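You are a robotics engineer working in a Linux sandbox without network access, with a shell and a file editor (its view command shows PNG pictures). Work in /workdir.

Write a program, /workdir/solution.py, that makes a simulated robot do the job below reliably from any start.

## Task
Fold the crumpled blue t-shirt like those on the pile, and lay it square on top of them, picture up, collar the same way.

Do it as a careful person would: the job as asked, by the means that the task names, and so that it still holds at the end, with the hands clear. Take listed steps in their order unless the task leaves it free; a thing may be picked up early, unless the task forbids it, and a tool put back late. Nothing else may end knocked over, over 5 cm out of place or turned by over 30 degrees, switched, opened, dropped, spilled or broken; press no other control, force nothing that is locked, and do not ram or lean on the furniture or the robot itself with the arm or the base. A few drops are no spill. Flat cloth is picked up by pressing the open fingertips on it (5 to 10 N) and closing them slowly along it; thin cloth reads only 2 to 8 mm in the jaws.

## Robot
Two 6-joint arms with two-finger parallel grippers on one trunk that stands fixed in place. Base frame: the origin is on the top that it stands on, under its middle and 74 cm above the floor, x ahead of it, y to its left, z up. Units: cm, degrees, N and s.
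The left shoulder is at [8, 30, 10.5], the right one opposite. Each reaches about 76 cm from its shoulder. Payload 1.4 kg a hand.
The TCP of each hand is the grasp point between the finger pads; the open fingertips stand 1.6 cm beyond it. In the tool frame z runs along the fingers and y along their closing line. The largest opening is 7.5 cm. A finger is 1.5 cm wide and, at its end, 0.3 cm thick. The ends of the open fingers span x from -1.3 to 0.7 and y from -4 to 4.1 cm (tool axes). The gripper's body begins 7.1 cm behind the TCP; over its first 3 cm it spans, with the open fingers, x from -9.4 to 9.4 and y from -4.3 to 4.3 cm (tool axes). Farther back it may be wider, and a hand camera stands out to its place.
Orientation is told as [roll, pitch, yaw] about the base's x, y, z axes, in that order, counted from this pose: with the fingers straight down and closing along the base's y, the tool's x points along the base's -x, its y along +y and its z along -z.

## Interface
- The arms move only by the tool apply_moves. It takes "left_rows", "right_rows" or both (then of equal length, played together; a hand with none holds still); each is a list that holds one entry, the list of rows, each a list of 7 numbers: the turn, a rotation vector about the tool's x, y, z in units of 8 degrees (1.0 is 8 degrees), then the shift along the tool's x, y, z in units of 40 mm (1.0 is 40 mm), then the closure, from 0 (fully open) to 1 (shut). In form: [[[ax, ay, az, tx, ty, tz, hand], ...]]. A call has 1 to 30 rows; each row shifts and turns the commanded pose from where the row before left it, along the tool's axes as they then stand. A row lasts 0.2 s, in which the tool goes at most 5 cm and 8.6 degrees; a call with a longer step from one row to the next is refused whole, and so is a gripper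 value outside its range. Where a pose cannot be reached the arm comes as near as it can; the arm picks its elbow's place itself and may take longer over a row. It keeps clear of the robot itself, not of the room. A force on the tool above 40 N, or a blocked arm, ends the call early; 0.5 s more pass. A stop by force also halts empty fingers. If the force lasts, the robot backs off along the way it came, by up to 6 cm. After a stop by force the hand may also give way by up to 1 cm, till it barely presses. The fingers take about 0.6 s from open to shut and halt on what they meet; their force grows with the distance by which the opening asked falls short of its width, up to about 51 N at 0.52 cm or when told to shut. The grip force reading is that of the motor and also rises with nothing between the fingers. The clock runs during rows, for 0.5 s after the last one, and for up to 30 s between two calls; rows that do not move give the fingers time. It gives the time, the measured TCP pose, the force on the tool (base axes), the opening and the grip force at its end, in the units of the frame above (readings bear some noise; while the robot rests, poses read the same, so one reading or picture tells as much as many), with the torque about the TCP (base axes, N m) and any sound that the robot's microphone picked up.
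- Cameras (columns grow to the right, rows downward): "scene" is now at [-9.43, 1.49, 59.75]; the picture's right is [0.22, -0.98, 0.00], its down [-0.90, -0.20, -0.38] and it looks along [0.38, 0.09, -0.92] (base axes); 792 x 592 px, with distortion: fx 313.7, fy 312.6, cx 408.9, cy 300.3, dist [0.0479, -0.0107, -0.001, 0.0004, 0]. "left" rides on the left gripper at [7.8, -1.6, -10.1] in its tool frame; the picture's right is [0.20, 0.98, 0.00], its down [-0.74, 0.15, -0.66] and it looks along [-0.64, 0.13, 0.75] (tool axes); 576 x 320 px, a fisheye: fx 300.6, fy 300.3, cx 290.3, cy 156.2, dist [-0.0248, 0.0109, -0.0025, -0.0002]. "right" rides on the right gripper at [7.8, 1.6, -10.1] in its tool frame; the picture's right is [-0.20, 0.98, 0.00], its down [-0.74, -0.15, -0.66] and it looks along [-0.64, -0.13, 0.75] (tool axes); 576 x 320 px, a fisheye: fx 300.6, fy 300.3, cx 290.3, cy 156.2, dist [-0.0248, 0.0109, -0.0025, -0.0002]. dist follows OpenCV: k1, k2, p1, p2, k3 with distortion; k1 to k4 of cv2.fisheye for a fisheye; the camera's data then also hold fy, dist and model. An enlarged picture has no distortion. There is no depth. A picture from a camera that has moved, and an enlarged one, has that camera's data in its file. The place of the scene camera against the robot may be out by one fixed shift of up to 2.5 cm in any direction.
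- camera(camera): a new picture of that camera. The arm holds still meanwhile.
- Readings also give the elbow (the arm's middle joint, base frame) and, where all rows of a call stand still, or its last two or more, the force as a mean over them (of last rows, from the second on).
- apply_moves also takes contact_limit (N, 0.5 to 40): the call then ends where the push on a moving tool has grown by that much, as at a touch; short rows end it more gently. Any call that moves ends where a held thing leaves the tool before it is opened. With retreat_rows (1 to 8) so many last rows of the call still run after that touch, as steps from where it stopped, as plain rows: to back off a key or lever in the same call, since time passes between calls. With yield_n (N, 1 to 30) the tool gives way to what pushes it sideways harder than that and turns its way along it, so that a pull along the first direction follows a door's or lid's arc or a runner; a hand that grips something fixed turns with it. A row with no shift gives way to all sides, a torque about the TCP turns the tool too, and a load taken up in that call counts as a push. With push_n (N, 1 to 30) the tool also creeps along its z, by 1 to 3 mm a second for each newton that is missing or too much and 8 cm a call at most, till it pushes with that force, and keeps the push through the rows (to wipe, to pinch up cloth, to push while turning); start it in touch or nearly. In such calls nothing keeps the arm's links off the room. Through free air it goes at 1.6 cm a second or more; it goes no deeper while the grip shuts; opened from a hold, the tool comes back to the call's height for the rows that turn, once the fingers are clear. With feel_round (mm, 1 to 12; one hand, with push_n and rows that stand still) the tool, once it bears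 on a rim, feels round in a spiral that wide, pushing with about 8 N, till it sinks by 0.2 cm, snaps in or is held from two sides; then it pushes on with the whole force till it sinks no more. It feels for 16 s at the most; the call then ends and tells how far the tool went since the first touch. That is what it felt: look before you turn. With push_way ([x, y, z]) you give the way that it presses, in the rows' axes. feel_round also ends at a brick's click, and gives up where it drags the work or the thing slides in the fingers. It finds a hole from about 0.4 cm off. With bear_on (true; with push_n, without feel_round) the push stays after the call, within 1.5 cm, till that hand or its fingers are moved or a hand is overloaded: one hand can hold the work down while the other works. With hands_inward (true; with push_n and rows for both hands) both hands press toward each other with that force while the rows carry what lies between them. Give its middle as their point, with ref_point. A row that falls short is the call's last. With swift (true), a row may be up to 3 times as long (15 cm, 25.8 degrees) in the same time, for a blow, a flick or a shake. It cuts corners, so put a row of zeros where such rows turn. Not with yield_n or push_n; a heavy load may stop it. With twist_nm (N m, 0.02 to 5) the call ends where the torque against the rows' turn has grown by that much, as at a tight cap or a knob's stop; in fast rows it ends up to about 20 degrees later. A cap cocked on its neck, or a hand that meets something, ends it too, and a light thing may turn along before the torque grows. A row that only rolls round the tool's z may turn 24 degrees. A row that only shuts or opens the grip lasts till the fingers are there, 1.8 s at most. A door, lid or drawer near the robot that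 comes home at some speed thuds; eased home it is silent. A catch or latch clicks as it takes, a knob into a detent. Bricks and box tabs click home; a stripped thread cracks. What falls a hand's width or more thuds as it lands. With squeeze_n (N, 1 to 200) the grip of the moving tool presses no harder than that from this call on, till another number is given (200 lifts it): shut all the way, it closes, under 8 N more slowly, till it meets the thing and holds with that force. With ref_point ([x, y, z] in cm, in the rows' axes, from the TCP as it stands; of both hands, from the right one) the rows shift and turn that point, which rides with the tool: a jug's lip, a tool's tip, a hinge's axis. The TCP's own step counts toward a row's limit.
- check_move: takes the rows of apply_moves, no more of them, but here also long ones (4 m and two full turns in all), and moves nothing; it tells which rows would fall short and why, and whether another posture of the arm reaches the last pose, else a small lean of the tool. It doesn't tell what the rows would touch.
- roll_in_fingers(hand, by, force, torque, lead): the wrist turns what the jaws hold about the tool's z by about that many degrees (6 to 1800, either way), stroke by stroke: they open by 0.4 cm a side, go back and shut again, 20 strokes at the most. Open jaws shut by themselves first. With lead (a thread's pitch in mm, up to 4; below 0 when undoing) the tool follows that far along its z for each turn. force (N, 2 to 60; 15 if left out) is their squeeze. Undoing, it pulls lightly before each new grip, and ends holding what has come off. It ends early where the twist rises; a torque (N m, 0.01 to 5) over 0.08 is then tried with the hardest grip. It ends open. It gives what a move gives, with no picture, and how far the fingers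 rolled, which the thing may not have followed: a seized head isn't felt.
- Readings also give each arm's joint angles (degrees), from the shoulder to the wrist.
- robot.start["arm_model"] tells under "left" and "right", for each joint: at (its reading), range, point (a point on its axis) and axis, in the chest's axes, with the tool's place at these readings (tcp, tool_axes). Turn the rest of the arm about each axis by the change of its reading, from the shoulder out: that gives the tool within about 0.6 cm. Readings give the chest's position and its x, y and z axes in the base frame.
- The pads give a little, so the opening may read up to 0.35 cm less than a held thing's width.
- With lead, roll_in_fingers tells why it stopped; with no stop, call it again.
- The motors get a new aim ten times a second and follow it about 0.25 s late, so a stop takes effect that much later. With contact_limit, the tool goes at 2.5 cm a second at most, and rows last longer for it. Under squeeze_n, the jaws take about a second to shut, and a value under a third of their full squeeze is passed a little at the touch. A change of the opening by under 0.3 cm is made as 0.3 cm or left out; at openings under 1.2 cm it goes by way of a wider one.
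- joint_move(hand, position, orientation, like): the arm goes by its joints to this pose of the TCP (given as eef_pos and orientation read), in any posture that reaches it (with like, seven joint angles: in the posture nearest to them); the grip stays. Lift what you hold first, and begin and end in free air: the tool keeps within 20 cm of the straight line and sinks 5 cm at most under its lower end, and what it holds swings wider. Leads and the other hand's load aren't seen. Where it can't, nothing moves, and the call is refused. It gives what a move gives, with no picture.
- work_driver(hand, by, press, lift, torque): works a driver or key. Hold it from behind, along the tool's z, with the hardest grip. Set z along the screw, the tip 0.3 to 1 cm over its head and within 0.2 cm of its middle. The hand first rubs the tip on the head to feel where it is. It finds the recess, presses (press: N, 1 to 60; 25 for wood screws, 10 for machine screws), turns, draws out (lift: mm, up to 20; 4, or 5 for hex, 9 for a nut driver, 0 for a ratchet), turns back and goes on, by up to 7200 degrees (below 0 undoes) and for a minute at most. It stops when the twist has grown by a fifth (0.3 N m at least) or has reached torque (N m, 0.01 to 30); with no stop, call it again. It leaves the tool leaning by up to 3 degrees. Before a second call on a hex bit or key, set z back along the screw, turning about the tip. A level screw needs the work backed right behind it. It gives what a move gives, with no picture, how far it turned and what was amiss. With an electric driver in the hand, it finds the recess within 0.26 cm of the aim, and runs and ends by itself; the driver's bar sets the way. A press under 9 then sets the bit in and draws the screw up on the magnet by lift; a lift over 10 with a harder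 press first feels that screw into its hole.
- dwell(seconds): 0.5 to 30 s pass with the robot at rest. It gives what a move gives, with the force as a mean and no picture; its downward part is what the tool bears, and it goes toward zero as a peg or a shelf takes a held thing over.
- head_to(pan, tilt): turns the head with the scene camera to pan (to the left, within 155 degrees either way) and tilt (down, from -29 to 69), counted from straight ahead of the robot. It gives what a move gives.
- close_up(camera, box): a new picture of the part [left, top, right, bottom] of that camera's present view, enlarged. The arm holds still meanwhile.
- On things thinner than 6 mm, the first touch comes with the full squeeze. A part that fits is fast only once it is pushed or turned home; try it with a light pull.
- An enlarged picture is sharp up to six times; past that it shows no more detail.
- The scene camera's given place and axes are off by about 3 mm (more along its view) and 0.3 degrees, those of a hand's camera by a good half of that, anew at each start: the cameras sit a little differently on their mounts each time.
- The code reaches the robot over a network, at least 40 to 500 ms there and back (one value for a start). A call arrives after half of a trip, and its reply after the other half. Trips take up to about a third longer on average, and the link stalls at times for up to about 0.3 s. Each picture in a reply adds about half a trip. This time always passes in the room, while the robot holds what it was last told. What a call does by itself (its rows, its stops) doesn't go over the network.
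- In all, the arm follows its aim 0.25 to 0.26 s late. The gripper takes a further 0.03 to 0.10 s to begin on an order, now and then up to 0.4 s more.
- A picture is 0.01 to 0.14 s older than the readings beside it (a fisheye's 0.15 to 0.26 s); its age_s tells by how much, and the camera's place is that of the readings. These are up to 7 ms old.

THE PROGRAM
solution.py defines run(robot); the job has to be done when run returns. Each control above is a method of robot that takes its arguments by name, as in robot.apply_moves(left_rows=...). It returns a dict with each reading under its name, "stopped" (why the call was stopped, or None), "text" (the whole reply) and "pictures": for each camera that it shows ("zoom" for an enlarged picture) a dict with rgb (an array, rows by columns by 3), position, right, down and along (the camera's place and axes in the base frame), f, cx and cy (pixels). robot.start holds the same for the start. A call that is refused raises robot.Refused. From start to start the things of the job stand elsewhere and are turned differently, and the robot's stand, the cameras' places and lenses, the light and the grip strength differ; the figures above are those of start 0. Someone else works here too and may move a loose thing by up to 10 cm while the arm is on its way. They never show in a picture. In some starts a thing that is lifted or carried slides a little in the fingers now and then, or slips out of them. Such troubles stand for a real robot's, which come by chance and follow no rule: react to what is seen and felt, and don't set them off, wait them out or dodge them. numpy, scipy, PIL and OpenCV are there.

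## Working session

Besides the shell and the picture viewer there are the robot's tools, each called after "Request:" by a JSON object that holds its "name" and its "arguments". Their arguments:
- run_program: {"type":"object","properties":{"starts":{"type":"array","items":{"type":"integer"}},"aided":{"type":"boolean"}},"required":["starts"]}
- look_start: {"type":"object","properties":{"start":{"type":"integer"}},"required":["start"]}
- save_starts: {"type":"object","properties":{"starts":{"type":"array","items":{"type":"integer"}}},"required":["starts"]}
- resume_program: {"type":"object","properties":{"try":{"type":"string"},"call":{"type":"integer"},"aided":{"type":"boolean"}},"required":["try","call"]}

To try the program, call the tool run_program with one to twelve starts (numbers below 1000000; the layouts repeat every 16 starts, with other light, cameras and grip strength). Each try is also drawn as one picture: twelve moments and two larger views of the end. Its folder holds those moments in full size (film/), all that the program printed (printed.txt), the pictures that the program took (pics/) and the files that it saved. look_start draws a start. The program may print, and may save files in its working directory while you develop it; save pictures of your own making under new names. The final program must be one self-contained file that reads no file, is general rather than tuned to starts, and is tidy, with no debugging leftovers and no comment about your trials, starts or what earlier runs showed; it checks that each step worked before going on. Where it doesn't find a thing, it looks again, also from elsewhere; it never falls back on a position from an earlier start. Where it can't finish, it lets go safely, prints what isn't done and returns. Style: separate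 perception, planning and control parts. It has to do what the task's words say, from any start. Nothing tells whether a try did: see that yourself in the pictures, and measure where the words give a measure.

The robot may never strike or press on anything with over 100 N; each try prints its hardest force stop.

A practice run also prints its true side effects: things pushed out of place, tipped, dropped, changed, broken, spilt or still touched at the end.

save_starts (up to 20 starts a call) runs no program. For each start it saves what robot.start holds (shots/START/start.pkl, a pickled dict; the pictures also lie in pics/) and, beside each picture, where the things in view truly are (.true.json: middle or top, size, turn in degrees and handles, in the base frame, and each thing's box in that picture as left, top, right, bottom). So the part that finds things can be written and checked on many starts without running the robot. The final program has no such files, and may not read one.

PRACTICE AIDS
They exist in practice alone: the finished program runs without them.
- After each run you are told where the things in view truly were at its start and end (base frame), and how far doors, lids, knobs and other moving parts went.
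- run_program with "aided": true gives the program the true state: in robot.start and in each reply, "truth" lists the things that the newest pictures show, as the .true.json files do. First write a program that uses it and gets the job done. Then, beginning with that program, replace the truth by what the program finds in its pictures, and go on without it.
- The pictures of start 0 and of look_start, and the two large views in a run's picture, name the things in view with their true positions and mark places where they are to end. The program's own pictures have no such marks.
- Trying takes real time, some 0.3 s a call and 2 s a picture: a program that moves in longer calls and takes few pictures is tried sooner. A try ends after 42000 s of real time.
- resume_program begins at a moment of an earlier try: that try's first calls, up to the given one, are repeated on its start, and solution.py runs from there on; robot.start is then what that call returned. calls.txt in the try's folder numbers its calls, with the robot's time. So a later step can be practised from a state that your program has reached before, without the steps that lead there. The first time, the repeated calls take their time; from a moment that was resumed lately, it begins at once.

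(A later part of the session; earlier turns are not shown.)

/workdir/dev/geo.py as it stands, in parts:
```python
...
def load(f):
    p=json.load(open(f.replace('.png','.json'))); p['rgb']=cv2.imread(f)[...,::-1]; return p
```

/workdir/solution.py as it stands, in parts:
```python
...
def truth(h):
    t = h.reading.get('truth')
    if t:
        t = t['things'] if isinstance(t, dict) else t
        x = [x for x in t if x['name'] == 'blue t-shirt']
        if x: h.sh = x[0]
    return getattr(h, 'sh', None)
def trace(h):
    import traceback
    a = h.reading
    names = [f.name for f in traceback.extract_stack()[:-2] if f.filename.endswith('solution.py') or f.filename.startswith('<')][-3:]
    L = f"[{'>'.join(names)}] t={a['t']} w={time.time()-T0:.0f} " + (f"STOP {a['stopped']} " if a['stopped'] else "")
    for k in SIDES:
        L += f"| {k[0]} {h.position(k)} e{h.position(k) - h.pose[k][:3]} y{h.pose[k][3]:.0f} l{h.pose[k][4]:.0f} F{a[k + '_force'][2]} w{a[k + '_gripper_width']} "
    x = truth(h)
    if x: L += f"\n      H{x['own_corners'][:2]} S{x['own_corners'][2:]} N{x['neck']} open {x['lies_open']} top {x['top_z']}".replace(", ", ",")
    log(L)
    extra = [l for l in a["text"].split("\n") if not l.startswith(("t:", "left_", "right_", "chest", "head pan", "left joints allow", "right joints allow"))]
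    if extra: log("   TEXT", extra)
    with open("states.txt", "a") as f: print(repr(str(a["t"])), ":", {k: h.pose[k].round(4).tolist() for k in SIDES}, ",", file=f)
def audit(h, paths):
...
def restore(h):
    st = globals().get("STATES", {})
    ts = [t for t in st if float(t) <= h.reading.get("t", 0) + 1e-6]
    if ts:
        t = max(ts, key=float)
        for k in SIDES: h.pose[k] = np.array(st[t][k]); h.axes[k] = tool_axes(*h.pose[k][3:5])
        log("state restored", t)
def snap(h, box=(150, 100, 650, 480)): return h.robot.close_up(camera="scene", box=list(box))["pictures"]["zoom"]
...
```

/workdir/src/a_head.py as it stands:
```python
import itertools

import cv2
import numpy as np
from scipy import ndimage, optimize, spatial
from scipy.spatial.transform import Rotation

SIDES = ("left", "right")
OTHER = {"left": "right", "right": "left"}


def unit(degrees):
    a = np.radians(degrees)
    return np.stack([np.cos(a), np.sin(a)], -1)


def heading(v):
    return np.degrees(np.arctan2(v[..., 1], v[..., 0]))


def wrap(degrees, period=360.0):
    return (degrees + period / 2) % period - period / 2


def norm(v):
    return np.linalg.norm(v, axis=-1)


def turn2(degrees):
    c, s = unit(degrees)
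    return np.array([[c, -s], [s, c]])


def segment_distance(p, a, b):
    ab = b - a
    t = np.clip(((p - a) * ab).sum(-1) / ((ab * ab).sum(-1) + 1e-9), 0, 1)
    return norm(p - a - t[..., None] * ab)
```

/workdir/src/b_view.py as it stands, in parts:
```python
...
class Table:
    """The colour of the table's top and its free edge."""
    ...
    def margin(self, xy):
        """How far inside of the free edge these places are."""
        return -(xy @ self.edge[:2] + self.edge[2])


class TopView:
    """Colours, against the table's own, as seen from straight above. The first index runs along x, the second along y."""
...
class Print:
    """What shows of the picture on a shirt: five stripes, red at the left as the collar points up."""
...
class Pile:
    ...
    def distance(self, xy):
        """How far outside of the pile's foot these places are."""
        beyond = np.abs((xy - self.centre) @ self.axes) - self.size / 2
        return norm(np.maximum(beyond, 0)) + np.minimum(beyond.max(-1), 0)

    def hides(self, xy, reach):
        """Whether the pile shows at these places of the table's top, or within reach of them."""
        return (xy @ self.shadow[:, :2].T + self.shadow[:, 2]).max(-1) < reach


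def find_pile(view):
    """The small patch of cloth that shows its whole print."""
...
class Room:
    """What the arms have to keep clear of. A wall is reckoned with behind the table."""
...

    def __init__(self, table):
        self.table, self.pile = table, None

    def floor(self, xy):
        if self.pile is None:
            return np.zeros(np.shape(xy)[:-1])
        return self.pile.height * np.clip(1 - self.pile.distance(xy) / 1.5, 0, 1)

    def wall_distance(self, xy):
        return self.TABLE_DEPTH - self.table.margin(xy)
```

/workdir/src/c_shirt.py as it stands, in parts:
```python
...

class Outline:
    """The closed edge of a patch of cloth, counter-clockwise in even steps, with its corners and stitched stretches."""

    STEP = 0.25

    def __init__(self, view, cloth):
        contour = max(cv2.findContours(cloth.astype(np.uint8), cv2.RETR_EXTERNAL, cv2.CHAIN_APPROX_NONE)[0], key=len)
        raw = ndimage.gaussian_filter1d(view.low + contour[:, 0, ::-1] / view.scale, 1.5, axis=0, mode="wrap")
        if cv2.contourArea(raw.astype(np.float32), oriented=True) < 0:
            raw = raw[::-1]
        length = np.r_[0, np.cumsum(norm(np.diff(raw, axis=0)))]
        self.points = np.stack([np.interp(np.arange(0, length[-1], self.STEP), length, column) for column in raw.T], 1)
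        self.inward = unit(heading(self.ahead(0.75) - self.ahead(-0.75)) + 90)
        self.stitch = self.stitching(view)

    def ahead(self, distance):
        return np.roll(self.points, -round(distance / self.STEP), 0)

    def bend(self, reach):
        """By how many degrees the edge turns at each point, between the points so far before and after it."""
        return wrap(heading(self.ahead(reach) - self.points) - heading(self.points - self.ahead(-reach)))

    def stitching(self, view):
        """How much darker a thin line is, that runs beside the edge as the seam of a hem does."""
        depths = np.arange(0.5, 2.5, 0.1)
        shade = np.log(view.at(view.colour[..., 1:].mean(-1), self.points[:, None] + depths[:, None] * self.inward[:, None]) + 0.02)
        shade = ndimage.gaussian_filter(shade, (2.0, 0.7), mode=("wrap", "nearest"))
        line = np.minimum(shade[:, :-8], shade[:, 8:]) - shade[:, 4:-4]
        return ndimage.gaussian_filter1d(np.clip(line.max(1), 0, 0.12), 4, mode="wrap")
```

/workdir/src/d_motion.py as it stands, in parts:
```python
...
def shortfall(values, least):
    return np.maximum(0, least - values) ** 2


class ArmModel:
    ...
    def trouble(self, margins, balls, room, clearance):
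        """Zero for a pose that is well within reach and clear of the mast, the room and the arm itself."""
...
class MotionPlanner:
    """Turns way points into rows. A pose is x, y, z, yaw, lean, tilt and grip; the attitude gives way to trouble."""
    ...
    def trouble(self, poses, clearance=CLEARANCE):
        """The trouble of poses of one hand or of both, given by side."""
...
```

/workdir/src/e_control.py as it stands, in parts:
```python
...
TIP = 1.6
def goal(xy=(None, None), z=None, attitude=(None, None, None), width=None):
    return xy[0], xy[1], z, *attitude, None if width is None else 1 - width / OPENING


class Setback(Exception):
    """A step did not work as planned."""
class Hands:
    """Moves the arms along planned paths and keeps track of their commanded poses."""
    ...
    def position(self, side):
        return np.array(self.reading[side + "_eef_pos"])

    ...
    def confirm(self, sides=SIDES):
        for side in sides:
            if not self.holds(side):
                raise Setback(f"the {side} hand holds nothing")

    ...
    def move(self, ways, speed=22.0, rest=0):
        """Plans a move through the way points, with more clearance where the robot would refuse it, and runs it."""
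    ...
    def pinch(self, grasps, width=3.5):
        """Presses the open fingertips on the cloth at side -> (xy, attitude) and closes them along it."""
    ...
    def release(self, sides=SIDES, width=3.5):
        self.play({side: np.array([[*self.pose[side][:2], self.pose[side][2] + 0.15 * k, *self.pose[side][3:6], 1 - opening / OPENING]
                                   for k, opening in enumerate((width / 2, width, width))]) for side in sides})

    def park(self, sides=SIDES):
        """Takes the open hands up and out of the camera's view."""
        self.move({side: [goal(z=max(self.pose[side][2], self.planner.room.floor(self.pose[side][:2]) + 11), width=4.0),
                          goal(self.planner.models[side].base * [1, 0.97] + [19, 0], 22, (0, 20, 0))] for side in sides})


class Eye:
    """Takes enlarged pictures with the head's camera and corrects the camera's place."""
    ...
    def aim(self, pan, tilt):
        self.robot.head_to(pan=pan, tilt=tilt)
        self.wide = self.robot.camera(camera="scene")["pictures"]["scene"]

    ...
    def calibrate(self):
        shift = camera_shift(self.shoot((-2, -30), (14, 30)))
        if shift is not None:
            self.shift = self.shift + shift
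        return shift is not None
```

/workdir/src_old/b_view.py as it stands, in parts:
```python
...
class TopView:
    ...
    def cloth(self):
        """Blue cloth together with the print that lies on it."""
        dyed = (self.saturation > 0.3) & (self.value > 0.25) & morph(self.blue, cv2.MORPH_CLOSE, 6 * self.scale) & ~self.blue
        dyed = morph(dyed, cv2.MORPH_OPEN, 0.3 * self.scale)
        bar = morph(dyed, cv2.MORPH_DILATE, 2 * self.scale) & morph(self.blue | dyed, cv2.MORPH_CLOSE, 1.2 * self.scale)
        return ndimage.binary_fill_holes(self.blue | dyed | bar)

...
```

View /workdir/pics/t.png

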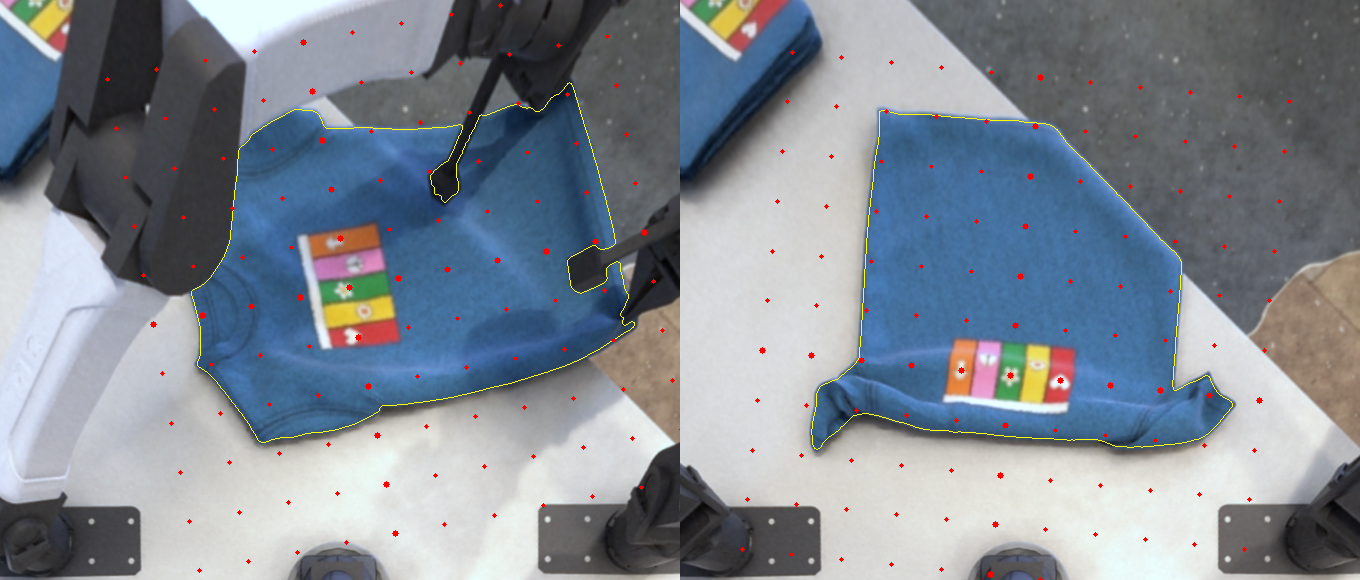

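```bash
cd /workdir; python3 - <<'E'
s=open('src/c_shirt.py').read()
s=s.replace('''class Outline:''','''# The flat shirt, measured from the middle of its print: across (toward the orange stripe) and toward the collar.
HALF_WIDTH = 16.0
HEM_LEVEL = -26.0
SHOULDER_LEVEL = 14.3
NECK_LEVEL = 16.3


class Outline:''',1)
s+='''
    def corners(self):
        bend = self.bend(2.0)
        return np.nonzero((bend > 40) & (bend == ndimage.maximum_filter1d(bend, 13, mode="wrap")))[0]


class Sight:
    """The shirt as it lies on the table."""

    def __init__(self, view, cloth, room):
        self.view, self.cloth, self.outline, self.print = view, cloth, Outline(view, cloth), Print(view, cloth)
        points = self.outline.points
        self.free = (room.table.margin(points) > 1.0) & ~room.pile.hides(points, 1.6)
        self.area, self.centre = cloth.sum() / view.scale ** 2, view.xy[cloth].mean(0)

    def inside(self, index, depth):
        """The place on the cloth that lies so deep behind this point of the outline."""
        near = self.view.xy[self.cloth & (norm(self.view.xy - self.outline.points[index]) < depth + 1.5)]
        way = near.mean(0) - self.outline.points[index]
        return self.outline.points[index] + depth * way / norm(way)

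    def hem(self):
        """The two ends of a long, straight, stitched edge, counter-clockwise; None if there is none."""
        outline, best, most = self.outline, None, 14.0
        for first, last in itertools.permutations(outline.corners(), 2):
            stretch = (first + np.arange((last - first) % len(outline.points) + 1)) % len(outline.points)
            ends = outline.points[[first, last]]
            chord = norm(ends[1] - ends[0])
            if 22 < chord < 2 * HALF_WIDTH + 2.5 and len(stretch) * outline.STEP < 1.15 * chord and self.free[stretch].all():
                stitched = chord * np.minimum(outline.stitch[stretch] / 0.035, 1).mean()
                if stitched > most:
                    best, most = ends, stitched
        return best

    def edge(self, facing, across, along):
        """The free points of the outline in a window of the print's frame that face this way (0: to the orange side)."""
        points = (self.outline.points - self.print.centre) @ turn2(self.print.up - 90)
        outward = heading(-self.outline.inward) - self.print.up + 90
        inside = ((points > [across[0], along[0]]) & (points < [across[1], along[1]])).all(1)
        return points[inside & self.free & (np.abs(wrap(outward - facing)) < 50)]

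    def place(self, across, along):
        return self.print.centre + turn2(self.print.up - 90) @ [across, along]

    def fold_line(self, half):
        """Two places near the hem and the shoulder of a flat, face-up shirt, so far to the red side of its middle."""
        if not self.print.whole:
            return None
        side = self.edge(180, (-HALF_WIDTH - 4, -HALF_WIDTH + 3.5), (HEM_LEVEL + 2, HEM_LEVEL + 14))
        hem = self.edge(-90, (-half - 3, -half + 3), (HEM_LEVEL - 3, HEM_LEVEL + 3))
        shoulder = self.edge(110, (-half - 1, -half + 1), (SHOULDER_LEVEL - 2.5, SHOULDER_LEVEL + 2.5))
        if len(side) < 20 or len(hem) < 10 or len(shoulder) < 4:
            return None
        across = np.percentile(side[:, 0], 20) + HALF_WIDTH - half
        return self.place((across - half) / 2, np.median(hem[:, 1]) + 2.0), self.place(-half, np.median(shoulder[:, 1]) - 1.6)

    def strip(self, width):
        """The middle, heading, width and length of a face-up shirt whose sides are folded under; else None."""
        if not self.print.whole:
            return None
        sides = [self.edge(facing, across, (HEM_LEVEL + 2, 10)) for facing, across in ((180, (-13, -6)), (0, (6, 13)))]
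        if min(len(side) for side in sides) < 80:
            return None
        slope, middle = np.mean([np.polyfit(side[:, 1], side[:, 0], 1) for side in sides], 0)
        up = self.print.up - np.degrees(np.arctan(slope))
        points = (self.outline.points - self.place(middle, 0)) @ turn2(up - 90)
        body = points[(points[:, 1] > HEM_LEVEL + 3) & (points[:, 1] < 9)]
        edges = np.array([np.median(body[body[:, 0] * sign > 0, 0]) for sign in (-1, 1)])
        hem = np.median(points[(points[:, 1] < -15) & (np.abs(points[:, 0]) < 6), 1])
        neck = points[:, 1].max()
        sticking_out = max(points[:, 0].max() - edges[1], edges[0] - points[:, 0].min(), hem - points[:, 1].min())
        log("   strip", edges, middle, hem, neck, sticking_out)  # DEV
        if abs(np.ptp(edges) - width) > 2.5 or abs(middle) > 2 or sticking_out > 2 or abs(neck - hem - NECK_LEVEL + HEM_LEVEL) > 3:
            return None
        return self.place(middle, 0) + turn2(up - 90) @ [edges.mean(), (hem + neck) / 2], up, np.ptp(edges), neck - hem
'''
open('src/c_shirt.py','w').write(s)
E
cat > src/d_steps.py <<'E'
# ======================================================================
# Planning: where to take the cloth and how to lay it
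# ======================================================================

class CreasePlanner:
    """Chooses grasps and the way points of each laying. It moves nothing."""

    def __init__(self, motion):
        self.motion, self.room = motion, motion.room

    def crowding(self, points, margin, gap):
        """How badly cloth at these places would hang over the table's edge or lie on the pile."""
        return (shortfall(self.room.table.margin(points), margin) + shortfall(self.room.pile.distance(points), gap)).sum(-1)

    def grasp(self, side, xy, yaw, turn=180.0):
        """The cost and the grasp at xy that is easiest with this yaw, or with it turned by multiples of turn."""
        azimuth = self.motion.azimuth(side, xy)
        yaws = azimuth + wrap(yaw + turn * np.arange(round(360 / turn)) - azimuth)
        poses = np.array([[*xy, self.room.floor(xy) + TIP, a, lean, 0, 1] for a in yaws for lean in (0, -20, 20, 40)])
        costs = self.motion.trouble({side: poses}) + ((poses[:, 3] - azimuth) / 120) ** 2 + np.abs(poses[:, 4]) / 200
        return costs.min() + shortfall(self.room.table.margin(xy), 2.5), (xy, poses[costs.argmin(), 3:6])

    def best_grasp(self, side, sight, merit, depth=2.6):
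        """The grasp behind the point of the outline that has the most merit and is in reach."""
        merit = np.where(sight.free, merit, -np.inf)
        for _ in range(40):
            index = merit.argmax()
            xy = sight.inside(index, depth)
            cost, grasp = self.grasp(side, xy, heading(xy - sight.outline.points[index]))
            if cost < 1.5 and np.isfinite(merit[index]):
                return grasp
            merit[norm(sight.outline.points - sight.outline.points[index]) < 1.5] = -np.inf
        raise Setback(f"no edge of the shirt is in reach of the {side} hand")

    def loose_end(self, sight):
        """The right hand's grasp on the longest stitched edge: the end of a sleeve, or the hem."""
        return self.best_grasp("right", sight, ndimage.uniform_filter1d(np.minimum(sight.outline.stitch, 0.06), 44, mode="wrap"))

    def tail(self, side, sight, held):
        """The grasp on the end that is farthest from the held place; where the print shows, on the collar's side."""
        offsets = sight.outline.points - held
        merit = norm(offsets)
        if sight.print.up is not None:
            merit = merit + 0.6 * offsets @ unit(sight.print.up) * (merit > merit.max() - 8)
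        return self.best_grasp(side, sight, merit)

    def apex(self, sight, ends):
        """After a laying by two ends: the farthest tip of the cloth, and the end that is farther from it."""
        line = ends["left"] - ends["right"]
        merit = (sight.outline.points - ends["right"]) @ unit(heading(line) - 90) + sight.outline.bend(2.0) / 30
        tip = sight.outline.points[np.where(sight.free, merit, -np.inf).argmax()]
        keeper = max(SIDES, key=lambda side: norm(ends[side] - tip))
        offsets = sight.outline.points - ends[keeper]
        outward = (ends[keeper] - ends[OTHER[keeper]]) / norm(line)
        return {keeper: self.best_grasp(keeper, sight, offsets @ outward - 0.5 * norm(offsets)),
                OTHER[keeper]: self.best_grasp(OTHER[keeper], sight, merit)}

    def hem_grasps(self, hem):
        """Both hands' grasps on the hem's corners; None where they are out of reach."""
        along = (hem[1] - hem[0]) / norm(hem[1] - hem[0])
        inward = turn2(90) @ along
        right, left = sorted([hem[0] + 2.5 * along + 2.3 * inward, hem[1] - 2.5 * along + 2.3 * inward], key=lambda xy: xy[1])
        normal = heading(left - right) - 90
        options = {"right": self.grasp("right", right, normal + 25, 360), "left": self.grasp("left", left, normal - 25, 360)}
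        return None if max(cost for cost, _ in options.values()) > 1.5 else {side: option[1] for side, option in options.items()}

    @staticmethod
    def pair(stations, span, attitudes):
        """Way points for two hands so far apart, from stations (middle, z, heading from the right hand to the left)."""
        return {side: [goal(middle + sign * span / 2 * unit(line), z, np.add(attitudes[side], [line, 0, 0])) for middle, z, line in stations]
                for side, sign in (("left", 1), ("right", -1))}

    def trail(self, xy):
        """One hand lets the shirt hang, and then draws it out across the table."""
        lane = min(np.arange(19.0, 26.0), key=lambda x: self.crowding(np.array([[x + 9, 19], [x, -21]]), 4, 1) + (x - 24) ** 2 / 20)
        attitude = (60, 30, 0)
        hang = [goal(xy, 15), goal((lane, 8), 40, attitude), goal((lane, 18), 53, attitude)]
        lay = [goal((lane, 18), 45, attitude), goal((lane - 1, -16), 8, attitude), goal((lane - 1, -20), 3.5, attitude)]
        return {"right": hang}, {"right": lay}

    def lane(self):
        """Where along y the hem of a hanging shirt has the most room in front of the robot."""
        return min(np.arange(-6.0, 8.0, 0.5), key=lambda y: self.crowding(np.array([[30.5, y - 16], [30.5, y + 16]]), 6, 4) + y * y / 20)

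    def hang(self, places):
        """Both hands lift the shirt clear of the table."""
        span, middle = norm(places["left"] - places["right"]), (places["left"] + places["right"]) / 2
        line = 90 + wrap(heading(places["left"] - places["right"]) - 90)
        return self.pair([(middle, 14, line), (np.array([36, self.lane()]), 43, 90)], span, {"left": (-115, 20, 0), "right": (-65, 20, 0)})

    def show_tail(self, span):
        """Lays the lower part of a hanging shirt flat, and gathers the rest behind it."""
        y, attitudes = self.lane(), {"left": (-115, 10, 0), "right": (-65, 10, 0)}
        return [self.pair([(np.array([x, y]), z, 90)], min(span, most), attitudes)
                for x, z, most in ((33, 40, 50), (14, 19, 38), (12.5, 10, 33), (14, 4, 31))]

    def spread(self, places):
        """Lets the shirt hang by its hem, turns it, and lays it flat with the collar to the left."""
        span, middle = norm(places["left"] - places["right"]), (places["left"] + places["right"]) / 2
        line = 90 + wrap(heading(places["left"] - places["right"]) - 90)
        marks = np.array([[6.8, 2], [6.8, 41], [16, 41]])
        corner = min((np.array(xy, float) for xy in itertools.product(range(13, 19), range(-25, -15))),
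                     key=lambda xy: self.crowding(xy + marks, 5, 1) + ((xy - [16, -19]) ** 2).sum() / 10)
        end, attitudes = corner + [HALF_WIDTH, 1.0], {"left": (-115, 0, 0), "right": (-65, 0, 0)}
        hang = self.pair([(middle, 18, line), (np.array([32, 4]), 48, 70), (end + [0, 42], 48, 0)], span, attitudes)
        lay = self.pair([(end + [0, 42], 44, 0), (end + [0, 3], 6, 0), (end, 3.2, 0)], span, attitudes)
        return hang, lay

    def fold_grasps(self, line):
        """The grasps on the two ends of a fold line: the right hand at the hem, the left one at the shoulder."""
        up = heading(line[1] - line[0])
        options = {"right": self.grasp("right", line[0], up, 360), "left": self.grasp("left", line[1], up - 180, 360)}
        return None if max(cost for cost, _ in options.values()) > 1.5 else {side: option[1] for side, option in options.items()}

    def fold_sides(self, places, width):
        """Lifts the shirt by one fold line and lays it to and fro, so that both sides end up under its middle."""
        span, middle = norm(places["left"] - places["right"]), (places["left"] + places["right"]) / 2
        line, bases = heading(places["left"] - places["right"]), np.array([model.base for model in self.motion.models.values()])

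        def cost(place):
            hem, up = np.array(place[:2]), place[2]
            marks = hem + np.array([[width, 0], [width, 40], [width - 3, 42], [0, 2], [0, 39]]) @ turn2(up - 90).T
            cramped = shortfall(norm(marks[3:, None] - bases), 14).sum() + shortfall(marks[3:, 0], 12).sum()
            return self.crowding(marks[:3], -0.3, 1) + cramped + (hem[0] - 16) ** 2 / 12 + (up - 90) ** 2 / 60

        *hem, up = min(itertools.product(np.arange(10, 20, 0.5), np.arange(-24, -10, 0.5), (84, 87, 90, 93)), key=cost)
        edge, across = hem + (2 + span / 2) * unit(up), unit(up - 90)
        attitudes = {"left": (-180, 0, 25), "right": (0, 0, -25)}
        hang = self.pair([(middle + 2 * across, 16, line), (edge + 11 * across, 36, up)], span + 0.5, attitudes)
        path = ((9, 33), (12.5, 26), (19, 19.5), (10, 10.5), (3, 4.5), (0.5, 2.6))
        return hang, self.pair([(edge + s * across, z, up) for s, z in path], span + 0.5, attitudes)
E
cat > src/g_job.py <<'E'
# ======================================================================
# Control: the job
# ======================================================================

class Job:
    """Looks at the shirt, does the step that its state calls for, and looks again."""

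    AREA = (0, -42), (88, 52)
    STRIP_WIDTH = 18.4

    def __init__(self, robot):
        self.eye, self.room = Eye(robot), Room()
        motion = MotionPlanner(robot.start, self.room)
        self.hands, self.steps = Hands(robot, motion), CreasePlanner(motion)
        self.ends = None

    def survey(self):
        """Finds the camera's true place, the table and the pile."""
        self.hands.park()
        for pan, tilt in ((0, 58), (8, 64), (-8, 54)):
            self.eye.aim(pan, tilt)
            if self.eye.calibrate():
                picture = self.eye.shoot(*self.AREA)
                self.room.table = Table(picture)
                self.room.pile = find_pile(TopView(picture, self.room.table, *self.AREA, 5, 0.0))
                if self.room.pile:
                    return True
        return False

    def look(self):
        table = self.room.table
        wide = TopView(self.eye.shoot(*self.AREA), table, *self.AREA, 5, 0.0)
        self.room.pile = find_pile(wide) or self.room.pile
        patches = wide.patches(wide.cloth & ~self.room.pile.hides(wide.xy, 0.8), 60)
        if not patches:
            raise Setback("the shirt is not in view")
        low, high = wide.xy[patches[0]].min(0) - 3, wide.xy[patches[0]].max(0) + 3
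        view = TopView(self.eye.shoot(low, high), table, low, high, 10, 0.4)
        patches = view.patches(view.cloth & ~self.room.pile.hides(view.xy, 0.8), 50)
        if not patches:
            raise Setback("the shirt is not in view")
        sight = Sight(view, patches[0], self.room)
        keep(self, sight)  # DEV
        return sight

    def places(self):
        return {side: self.hands.pose[side][:2] for side in SIDES}

    def let_go(self):
        self.hands.release()
        self.hands.park()

    def draw_out(self, sight):
        """Draws the shirt out by one loose end, and takes the opposite end with the other hand."""
        grasp = self.steps.loose_end(sight)
        mark(self, "loose", {"right": grasp})  # DEV
        self.hands.pinch({"right": grasp}, 3.5)
        hang, lay = self.steps.trail(grasp[0])
        self.hands.move(hang, rest=3)
        self.hands.confirm(["right"])
        self.hands.move(lay, speed=18)
        grasp = self.steps.tail("left", self.look(), self.places()["right"])
        mark(self, "tail", {"left": grasp})  # DEV
        self.hands.pinch({"left": grasp}, 3.2)
        self.hang_out()

    def hang_out(self):
        """Lets the shirt hang between the hands and lays it so that its lower edge shows."""
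        self.hands.move(self.steps.hang(self.places()), speed=20)
        self.hands.stretch(44.0)
        self.hands.confirm()
        ways = self.steps.show_tail(norm(self.places()["left"] - self.places()["right"]))
        self.hands.move({side: [way[side][0] for way in ways] for side in SIDES}, speed=16)
        ends = self.places()
        self.let_go()
        self.ends = ends

    def spread(self, grasps):
        self.hands.pinch(grasps, 3.2)
        hang, lay = self.steps.spread({side: xy for side, (xy, _) in grasps.items()})
        self.hands.move(hang, speed=18, rest=3)
        self.hands.confirm()
        self.hands.move(lay, speed=15)
        self.let_go()

    def fold_sides(self, grasps):
        self.hands.pinch(grasps, 4.5)
        hang, lay = self.steps.fold_sides({side: xy for side, (xy, _) in grasps.items()}, self.STRIP_WIDTH)
        self.hands.move(hang, speed=16, rest=3)
        self.hands.confirm()
        self.hands.move(lay, speed=11)
        self.let_go()

    def advance(self):
        sight, ends, self.ends = self.look(), self.ends, None
        strip = sight.strip(self.STRIP_WIDTH)
        if strip:
            mark(self, "strip", {})  # DEV
            return True
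        line = sight.fold_line(self.STRIP_WIDTH / 2)
        grasps = line and self.steps.fold_grasps(line)
        if grasps:
            mark(self, "sides", grasps)  # DEV
            return self.fold_sides(grasps)
        hem = sight.hem()
        grasps = hem is not None and self.steps.hem_grasps(hem)
        if grasps:
            mark(self, "hem", grasps)  # DEV
            return self.spread(grasps)
        if ends:
            grasps = self.steps.apex(sight, ends)
            mark(self, "apex", grasps)  # DEV
            self.hands.pinch(grasps, 3.2)
            return self.hang_out()
        return self.draw_out(sight)


def run(robot):
    job = Job(robot)
    restore(job)  # DEV
    if not job.survey():
        print("Not done: the pile of folded shirts was not found.")
        return
    for _ in range(STEPS):
        try:
            if job.advance():
                return
        except Setback as setback:
            log("SETBACK", setback)  # DEV
            job.let_go()
        if enough(job): break  # DEV
    mark(job, "end", {}, job.look())  # DEV
E
python3 - <<'E'
s=open('/workdir/src/b_view.py').read()
s=s.replace('''    def __init__(self, table):
        self.table, self.pile = table, None
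''','''    def __init__(self):
        self.table = self.pile = None
''').replace('''        return self.TABLE_DEPTH - self.table.margin(xy)''','''        return self.TABLE_DEPTH - (self.table.margin(xy) if self.table else 0 * xy[..., 0])''')
open('/workdir/src/b_view.py','w').write(s)
E
cat > dev/devtools.py <<'E'
import time, json, pickle
np.set_printoptions(precision=1, suppress=True, linewidth=220)
T0 = time.time()
def log(*a):
    with open("log.txt", "a") as f: print(*a, file=f)
def truth(h):
    t = h.reading.get('truth')
    if t:
        t = t['things'] if isinstance(t, dict) else t
        x = [x for x in t if x['name'] == 'blue t-shirt']
        if x: h.sh = x[0]
    return getattr(h, 'sh', None)
def trace(h):
    import traceback
    a = h.reading
    names = [f.name for f in traceback.extract_stack()[:-2] if f.filename.endswith('solution.py')][-2:]
    L = f"[{'>'.join(names)}] t={a['t']} w={time.time()-T0:.0f} " + (f"STOP {a['stopped']} " if a['stopped'] else "")
    for k in SIDES:
        L += f"| {k[0]} {h.position(k)} e{h.position(k) - h.pose[k][:3]} a{h.pose[k][3:6].round().astype(int)} F{a[k + '_force'][2]} w{a[k + '_gripper_width']} "
    x = truth(h)
    if x: L += f"\n      H{x['own_corners'][:2]} S{x['own_corners'][2:]} N{x['neck']} open {x['lies_open']} top {x['top_z']}".replace(", ", ",")
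    log(L)
    extra = [l for l in a["text"].split("\n") if not l.startswith(("t:", "left_", "right_", "chest", "head pan", "left joints allow", "right joints allow"))]
    if extra: log("   TEXT", extra)
    with open("states.txt", "a") as f: print(repr(str(a["t"])), ":", {k: h.pose[k].round(4).tolist() for k in SIDES}, ",", file=f)
def audit(h, paths):
    n = len(next(iter(paths.values())))
    tr = h.planner.trouble({k: paths.get(k, np.tile(h.pose[k], (n, 1))) for k in SIDES})
    if tr.max() > 0.6: log(f"   audit trouble {tr.max():.1f} at row {tr.argmax()} of {n}")
def restore(job):
    h = job.hands; st = globals().get("STATES", {})
    ts = [t for t in st if float(t) <= h.reading.get("t", 0) + 1e-6]
    if ts:
        t = max(ts, key=float)
        for k in SIDES: h.pose[k] = np.array(st[t][k])
        log("state restored", t)
    shoot = job.eye.shoot
    def spy(low, high):
        job.last = getattr(job, 'last', [])[-1:] + [(shoot(low, high), low, high)]; return job.last[-1][0]
    job.eye.shoot = spy
COUNT = [0]
def keep(job, sight):
    job.sight = sight; COUNT[0] += 1
    pickle.dump(dict(pics=job.last, white=job.room.table.white, edge=job.room.table.edge, pile=vars(job.room.pile), truth=truth(job.hands), t=job.hands.reading['t'], ends=getattr(job, 'ends', None)), open(f"look{COUNT[0]:02d}.pkl", "wb"))
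def mark(job, label, grasps, sight=None):
    log("==", COUNT[0], label, {k: (np.asarray(g[0]), np.asarray(g[1])) for k, g in grasps.items()}, "t", job.hands.reading['t'])
    with open("marks.txt", "a") as f: print(json.dumps([COUNT[0], label, {k: [*map(float, g[0]), *map(float, g[1])] for k, g in grasps.items()}]), file=f)
def enough(job): return job.hands.reading['t'] - job.hands.robot.start.get('t', 0) > LIMIT
E
cat > dev/mk.sh <<'E'
#!/bin/bash
# mk.sh limit [extra.py] [try]
cd /workdir/dev
{ cat ../src/a_head.py ../src/b_view.py ../src/c_shirt.py ../src/d_motion.py ../src/d_steps.py ../src/e_control.py ../src/g_job.py devtools.py; echo "STEPS = 30"; echo "LIMIT = $1"; if [ -n "$3" ]; then echo "STATES = {"; cat ../runs/$3/states.txt; echo "}"; fi; if [ -n "$2" ]; then cat $2; fi; } > ../solution.py; python3 -m py_compile ../solution.py; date
E
cat > dev/mock.py <<'E'
import pickle,sys,os,runpy,copy,glob,json,numpy as np
sys.path.insert(0,'/workdir/dev'); from geo import load
from scipy.spatial.transform import Rotation as Rot
R0=np.diag([-1.,1,-1])
class Refused(Exception): pass
class Mock:
    Refused=Refused
    def __init__(s,n,files):
        s.start=pickle.load(open(f'/workdir/shots/{n}/start.pkl','rb')); s.start['t']=0
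        s.r=dict(s.start); s.files=files; s.k=0; s.wide=load(f'/workdir/runs/025_start{n}/pics/004_scene.png')
        s.p={k:np.array(s.r[k+'_eef_pos']) for k in('left','right')}; s.R={k:Rot.from_euler('xyz',s.r[k+'_orientation'],degrees=True).as_matrix()@R0 for k in s.p}
    def apply_moves(s,**kw):
        s.r=dict(s.r); s.r['text']=''
        for k in s.p:
            if k+'_rows' in kw:
                rows=kw[k+'_rows'][0]; assert 1<=len(rows)<=30; f=3 if kw.get('swift') else 1
                for r in rows:
                    assert np.linalg.norm(r[:3])*8<8.6*f and np.linalg.norm(r[3:6])*4<5*f and 0<=r[6]<=1,(k,r)
                    s.p[k]=s.p[k]+s.R[k]@np.array(r[3:6])*4; s.R[k]=s.R[k]@Rot.from_rotvec(np.array(r[:3])*8,degrees=True).as_matrix()
                s.r[k+'_eef_pos']=list(s.p[k]); s.r[k+'_orientation']=list(Rot.from_matrix(s.R[k]@R0).as_euler('xyz',degrees=True)); s.r[k+'_gripper_width']=round(max(.3,7.5*(1-r[6])),2)
        s.r['t']=round(s.r['t']+.2*len(rows)+.8,1); return s.r
    def head_to(s,**k): return s.r
    def check_move(s,**k): return dict(s.r,text="every row is in reach")
    def dwell(s,**k): return s.r
    def camera(s,camera): return dict(s.r,pictures={camera:s.wide})
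    def close_up(s,camera,box):
        f=s.files[min(s.k//2,len(s.files)-1)]; s.k+=1
        return dict(s.r,pictures={'zoom':load(f)})
if __name__=='__main__':
    files=[f'/workdir/runs/025_start{sys.argv[1]}/pics/005_zoom.png']+[os.path.abspath(f) for f in sys.argv[2:]]
    os.makedirs('/tmp/mock',exist_ok=True); os.chdir('/tmp/mock'); os.system('rm -f *')
    g=runpy.run_path('/workdir/solution.py')
    try: g['run'](Mock(int(sys.argv[1]),files))
    finally: os.system("grep -v '   H' log.txt | sed 's/ e\\[[^]]*\\]//g; s/ F[-0-9.]*//g' | cut -c1-170")
E
dev/mk.sh 120; R=runs; python3 dev/mock.py 8 $R/025_start8/pics/005_zoom.png $(ls $R/005_start8/pics/*zoom.png | head -1) $(ls $R/010_start8/pics/*zoom.png | tail -1) $(ls $R/012_start8/pics/*zoom.png | tail -1) $R/016_start8/pics/067_zoom.png
```

```text
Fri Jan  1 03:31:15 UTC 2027
[park>move] t=2.4 w=0 | l [25.  29.1 22. ] a[ 0 20  0] w4.0 | r [ 25.  -29.1  22. ] a[ 0 20  0] w4.0 
   TEXT ['']
== 1 loose {'right': (array([33.6, -2.5]), array([112.3,   0. ,   0. ]))} t 2.4
[pinch>move] t=7.0 w=1 | l [25.  29.1 22. ] a[ 0 20  0] w4.0 | r [33.6 -2.5  3.8] a[112   0   0] w3.5 
   TEXT ['']
[draw_out>pinch] t=9.8 w=1 | l [25.  29.1 22. ] a[ 0 20  0] w4.0 | r [33.6 -2.5  0.6] a[112   0   0] w0.3 
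   TEXT ['']
[draw_out>move] t=15.2 w=1 | l [25.  29.1 22. ] a[ 0 20  0] w4.0 | r [23. 18. 53.] a[63 95  4] w0.3 
   TEXT ['']
[draw_out>move] t=20.2 w=2 | l [25.  29.1 22. ] a[ 0 20  0] w4.0 | r [ 22.  -20.    3.5] a[67 28  0] w0.3 
   TEXT ['']
== 2 tail {'left': (array([21.9, 18.8]), array([-67.8,   0. ,   0. ]))} t 20.2
[pinch>move] t=23.6 w=2 | l [21.9 18.8  3.8] a[-68   0   0] w3.2 | r [ 22.  -20.    3.5] a[67 28  0] w0.3 
   TEXT ['']
[draw_out>pinch] t=26.4 w=2 | l [21.9 18.8  0.9] a[-68   0   0] w0.3 | r [ 22.  -20.    3.5] a[67 28  0] w0.3 
   TEXT ['']
[hang_out>move] t=30.6 w=3 | l [36.  23.9 43. ] a[-23  57   8] w0.3 | r [ 36.  -14.9  43. ] a[25 58  1] w0.3 
   TEXT ['']
[hang_out>stretch] t=31.8 w=3 | l [36.  25.4 43. ] a[-23  57   8] w0.3 | r [ 36.  -16.4  43. ] a[25 58  1] w0.3 
   TEXT ['']
[hang_out>stretch] t=33.0 w=3 | l [36.  26.5 43. ] a[-23  57   8] w0.3 | r [ 36.  -17.5  43. ] a[25 58  1] w0.3 
   TEXT ['']
[hang_out>move] t=37.4 w=3 | l [14. 20.  4.] a[-23   8   0] w0.3 | r [ 14. -11.   4.] a[25 10  0] w0.3 
   TEXT ['']
[let_go>release] t=38.8 w=3 | l [14.  20.   4.3] a[-23   8   0] w3.5 | r [ 14.  -11.    4.3] a[25 10  0] w3.5 
   TEXT ['']
[park>move] t=41.4 w=3 | l [25.  29.1 22. ] a[ 0 20  0] w4.0 | r [ 25.  -29.1  22. ] a[ 0 20  0] w4.0 
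   TEXT ['']
== 3 hem {'right': (array([29.2, -9.9]), array([27.6,  0. ,  0. ])), 'left': (array([28. , 16.4]), array([-22.4,   0. ,   0. ]))} t 41.4
[pinch>move] t=44.0 w=4 | l [28.  16.4  3.8] a[-22   0   0] w3.2 | r [29.2 -9.9  3.8] a[28  0  0] w3.2 
   TEXT ['']
[spread>pinch] t=46.8 w=4 | l [28.  16.4  0.8] a[-22   0   0] w0.3 | r [29.2 -9.9  0.7] a[28  0  0] w0.3 
   TEXT ['']
[spread>move] t=53.6 w=6 | l [45.2 24.  48. ] a[-126   15   75] w0.3 | r [18.8 24.  48. ] a[-73 -47  71] w0.3 
   TEXT ['']
[spread>move] t=54.6 w=6 | l [45.2 24.  48. ] a[-126   15   75] w0.3 | r [18.8 24.  48. ] a[-73 -47  71] w0.3 
   TEXT ['']
[spread>move] t=61.0 w=8 | l [ 45.2 -18.    3.2] a[-96  48   1] w0.3 | r [ 18.8 -18.    3.2] a[-65   0   0] w0.3 
   TEXT ['']
[let_go>release] t=62.4 w=8 | l [ 45.2 -18.    3.5] a[-96  48   1] w3.5 | r [ 18.8 -18.    3.5] a[-65   0   0] w3.5 
   TEXT ['']
[park>move] t=66.6 w=8 | l [25.  29.1 22. ] a[ 0 20  0] w4.0 | r [ 25.  -29.1  22. ] a[ 0 20  0] w4.0 
   TEXT ['']
== 4 loose {'right': (array([19.2,  3.7]), array([9.3, 0. , 0. ]))} t 66.6
[pinch>move] t=69.8 w=8 | l [25.  29.1 22. ] a[ 0 20  0] w4.0 | r [19.2  3.7  3.8] a[9 0 0] w3.5 
   TEXT ['']
[draw_out>pinch] t=72.6 w=8 | l [25.  29.1 22. ] a[ 0 20  0] w4.0 | r [19.2  3.7  0.7] a[9 0 0] w0.3 
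   TEXT ['']
[draw_out>move] t=78.0 w=8 | l [25.  29.1 22. ] a[ 0 20  0] w4.0 | r [23. 18. 53.] a[64 95  5] w0.3 
   TEXT ['']
[draw_out>move] t=82.8 w=9 | l [25.  29.1 22. ] a[ 0 20  0] w4.0 | r [ 22.  -20.    3.5] a[67 28  0] w0.3 
   TEXT ['']
== 5 tail {'left': (array([17.9, 19.9]), array([-83.9,   0. ,   0. ]))} t 82.8
[pinch>move] t=86.6 w=9 | l [17.9 19.9  3.8] a[-84   0   0] w3.2 | r [ 22.  -20.    3.5] a[67 28  0] w0.3 
   TEXT ['']
[draw_out>pinch] t=89.4 w=9 | l [17.9 19.9  0.9] a[-84   0   0] w0.3 | r [ 22.  -20.    3.5] a[67 28  0] w0.3 
   TEXT ['']
[hang_out>move] t=94.4 w=10 | l [36.  24.6 43. ] a[-23  57   9] w0.3 | r [ 36.  -15.6  43. ] a[25 58  1] w0.3 
   TEXT ['']
[hang_out>stretch] t=95.6 w=10 | l [36.  26.1 43. ] a[-23  57   9] w0.3 | r [ 36.  -17.1  43. ] a[25 58  1] w0.3 
   TEXT ['']
[hang_out>move] t=100.0 w=11 | l [14. 20.  4.] a[-23   8   0] w0.3 | r [ 14. -11.   4.] a[25 10  0] w0.3 
   TEXT ['']
[let_go>release] t=101.4 w=11 | l [14.  20.   4.3] a[-23   8   0] w3.5 | r [ 14.  -11.    4.3] a[25 10  0] w3.5 
   TEXT ['']
[park>move] t=104.0 w=11 | l [25.  29.1 22. ] a[ 0 20  0] w4.0 | r [ 25.  -29.1  22. ] a[ 0 20  0] w4.0 
   TEXT ['']
== 6 apex {'right': (array([ 14.8, -18.4]), array([ 87.1, -20. ,   0. ])), 'left': (array([30.7, 18.5]), array([28.5,  0. ,  0. ]))} t 104.0
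[pinch>move] t=108.0 w=12 | l [30.7 18.5  3.8] a[29  0  0] w3.2 | r [ 14.8 -18.4   3.8] a[ 88 -21   0] w3.2 
   TEXT ['']
[advance>pinch] t=110.8 w=12 | l [30.7 18.5  0.8] a[29  0  0] w0.3 | r [ 14.8 -17.8   0.8] a[ 88 -21   0] w0.3 
   TEXT ['']
[hang_out>move] t=116.4 w=12 | l [36.  24.3 43. ] a[-23  57   9] w0.3 | r [ 36.  -15.3  43. ] a[25 58  3] w0.3 
   TEXT ['']
[hang_out>stretch] t=117.6 w=12 | l [36.  25.8 43. ] a[-23  57   9] w0.3 | r [ 36.  -16.8  43. ] a[25 58  3] w0.3 
   TEXT ['']
[hang_out>move] t=122.0 w=13 | l [14. 20.  4.] a[-23   8   0] w0.3 | r [ 14. -11.   4.] a[25 10  0] w0.3 
   TEXT ['']
[let_go>release] t=123.4 w=13 | l [14.  20.   4.3] a[-23   8   0] w3.5 | r [ 14.  -11.    4.3] a[25 10  0] w3.5 
   TEXT ['']
[park>move] t=126.0 w=13 | l [25.  29.1 22. ] a[ 0 20  0] w4.0 | r [ 25.  -29.1  22. ] a[ 0 20  0] w4.0 
   TEXT ['']
== 7 end {} t 126.0
```

```bash
cd /workdir && ls && wc -l src/*.py dev/devtools.py dev/mk.sh dev/mock.py && cat dev/mk.sh && cat dev/devtools.py
```

```text
__pycache__
dev
pics
runs
shots
solution.py
src
src_old
start0
   39 src/a_head.py
  197 src/b_view.py
  115 src/c_shirt.py
  164 src/d_motion.py
  131 src/d_steps.py
  147 src/e_control.py
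  132 src/g_job.py
   48 dev/devtools.py
    4 dev/mk.sh
   34 dev/mock.py
 1011 total
#!/bin/bash
# mk.sh limit [extra.py] [try]
cd /workdir/dev
{ cat ../src/a_head.py ../src/b_view.py ../src/c_shirt.py ../src/d_motion.py ../src/d_steps.py ../src/e_control.py ../src/g_job.py devtools.py; echo "STEPS = 30"; echo "LIMIT = $1"; if [ -n "$3" ]; then echo "STATES = {"; cat ../runs/$3/states.txt; echo "}"; fi; if [ -n "$2" ]; then cat $2; fi; } > ../solution.py; python3 -m py_compile ../solution.py; date
import time, json, pickle
np.set_printoptions(precision=1, suppress=True, linewidth=220)
T0 = time.time()
def log(*a):
    with open("log.txt", "a") as f: print(*a, file=f)
def truth(h):
    t = h.reading.get('truth')
    if t:
        t = t['things'] if isinstance(t, dict) else t
        x = [x for x in t if x['name'] == 'blue t-shirt']
        if x: h.sh = x[0]
    return getattr(h, 'sh', None)
def trace(h):
    import traceback
    a = h.reading
    names = [f.name for f in traceback.extract_stack()[:-2] if f.filename.endswith('solution.py')][-2:]
    L = f"[{'>'.join(names)}] t={a['t']} w={time.time()-T0:.0f} " + (f"STOP {a['stopped']} " if a['stopped'] else "")
    for k in SIDES:
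        L += f"| {k[0]} {h.position(k)} e{h.position(k) - h.pose[k][:3]} a{h.pose[k][3:6].round().astype(int)} F{a[k + '_force'][2]} w{a[k + '_gripper_width']} "
    x = truth(h)
    if x: L += f"\n      H{x['own_corners'][:2]} S{x['own_corners'][2:]} N{x['neck']} open {x['lies_open']} top {x['top_z']}".replace(", ", ",")
    log(L)
    extra = [l for l in a["text"].split("\n") if not l.startswith(("t:", "left_", "right_", "chest", "head pan", "left joints allow", "right joints allow"))]
    if extra: log("   TEXT", extra)
    with open("states.txt", "a") as f: print(repr(str(a["t"])), ":", {k: h.pose[k].round(4).tolist() for k in SIDES}, ",", file=f)
def audit(h, paths):
    n = len(next(iter(paths.values())))
    tr = h.planner.trouble({k: paths.get(k, np.tile(h.pose[k], (n, 1))) for k in SIDES})
    if tr.max() > 0.6: log(f"   audit trouble {tr.max():.1f} at row {tr.argmax()} of {n}")
def restore(job):
    h = job.hands; st = globals().get("STATES", {})
    ts = [t for t in st if float(t) <= h.reading.get("t", 0) + 1e-6]
    if ts:
        t = max(ts, key=float)
        for k in SIDES: h.pose[k] = np.array(st[t][k])
        log("state restored", t)
    shoot = job.eye.shoot
    def spy(low, high):
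        job.last = getattr(job, 'last', [])[-1:] + [(shoot(low, high), low, high)]; return job.last[-1][0]
    job.eye.shoot = spy
COUNT = [0]
def keep(job, sight):
    job.sight = sight; COUNT[0] += 1
    pickle.dump(dict(pics=job.last, white=job.room.table.white, edge=job.room.table.edge, pile=vars(job.room.pile), truth=truth(job.hands), t=job.hands.reading['t'], ends=getattr(job, 'ends', None)), open(f"look{COUNT[0]:02d}.pkl", "wb"))
def mark(job, label, grasps, sight=None):
    log("==", COUNT[0], label, {k: (np.asarray(g[0]), np.asarray(g[1])) for k, g in grasps.items()}, "t", job.hands.reading['t'])
    with open("marks.txt", "a") as f: print(json.dumps([COUNT[0], label, {k: [*map(float, g[0]), *map(float, g[1])] for k, g in grasps.items()}]), file=f)
def enough(job): return job.hands.reading['t'] - job.hands.robot.start.get('t', 0) > LIMIT
```

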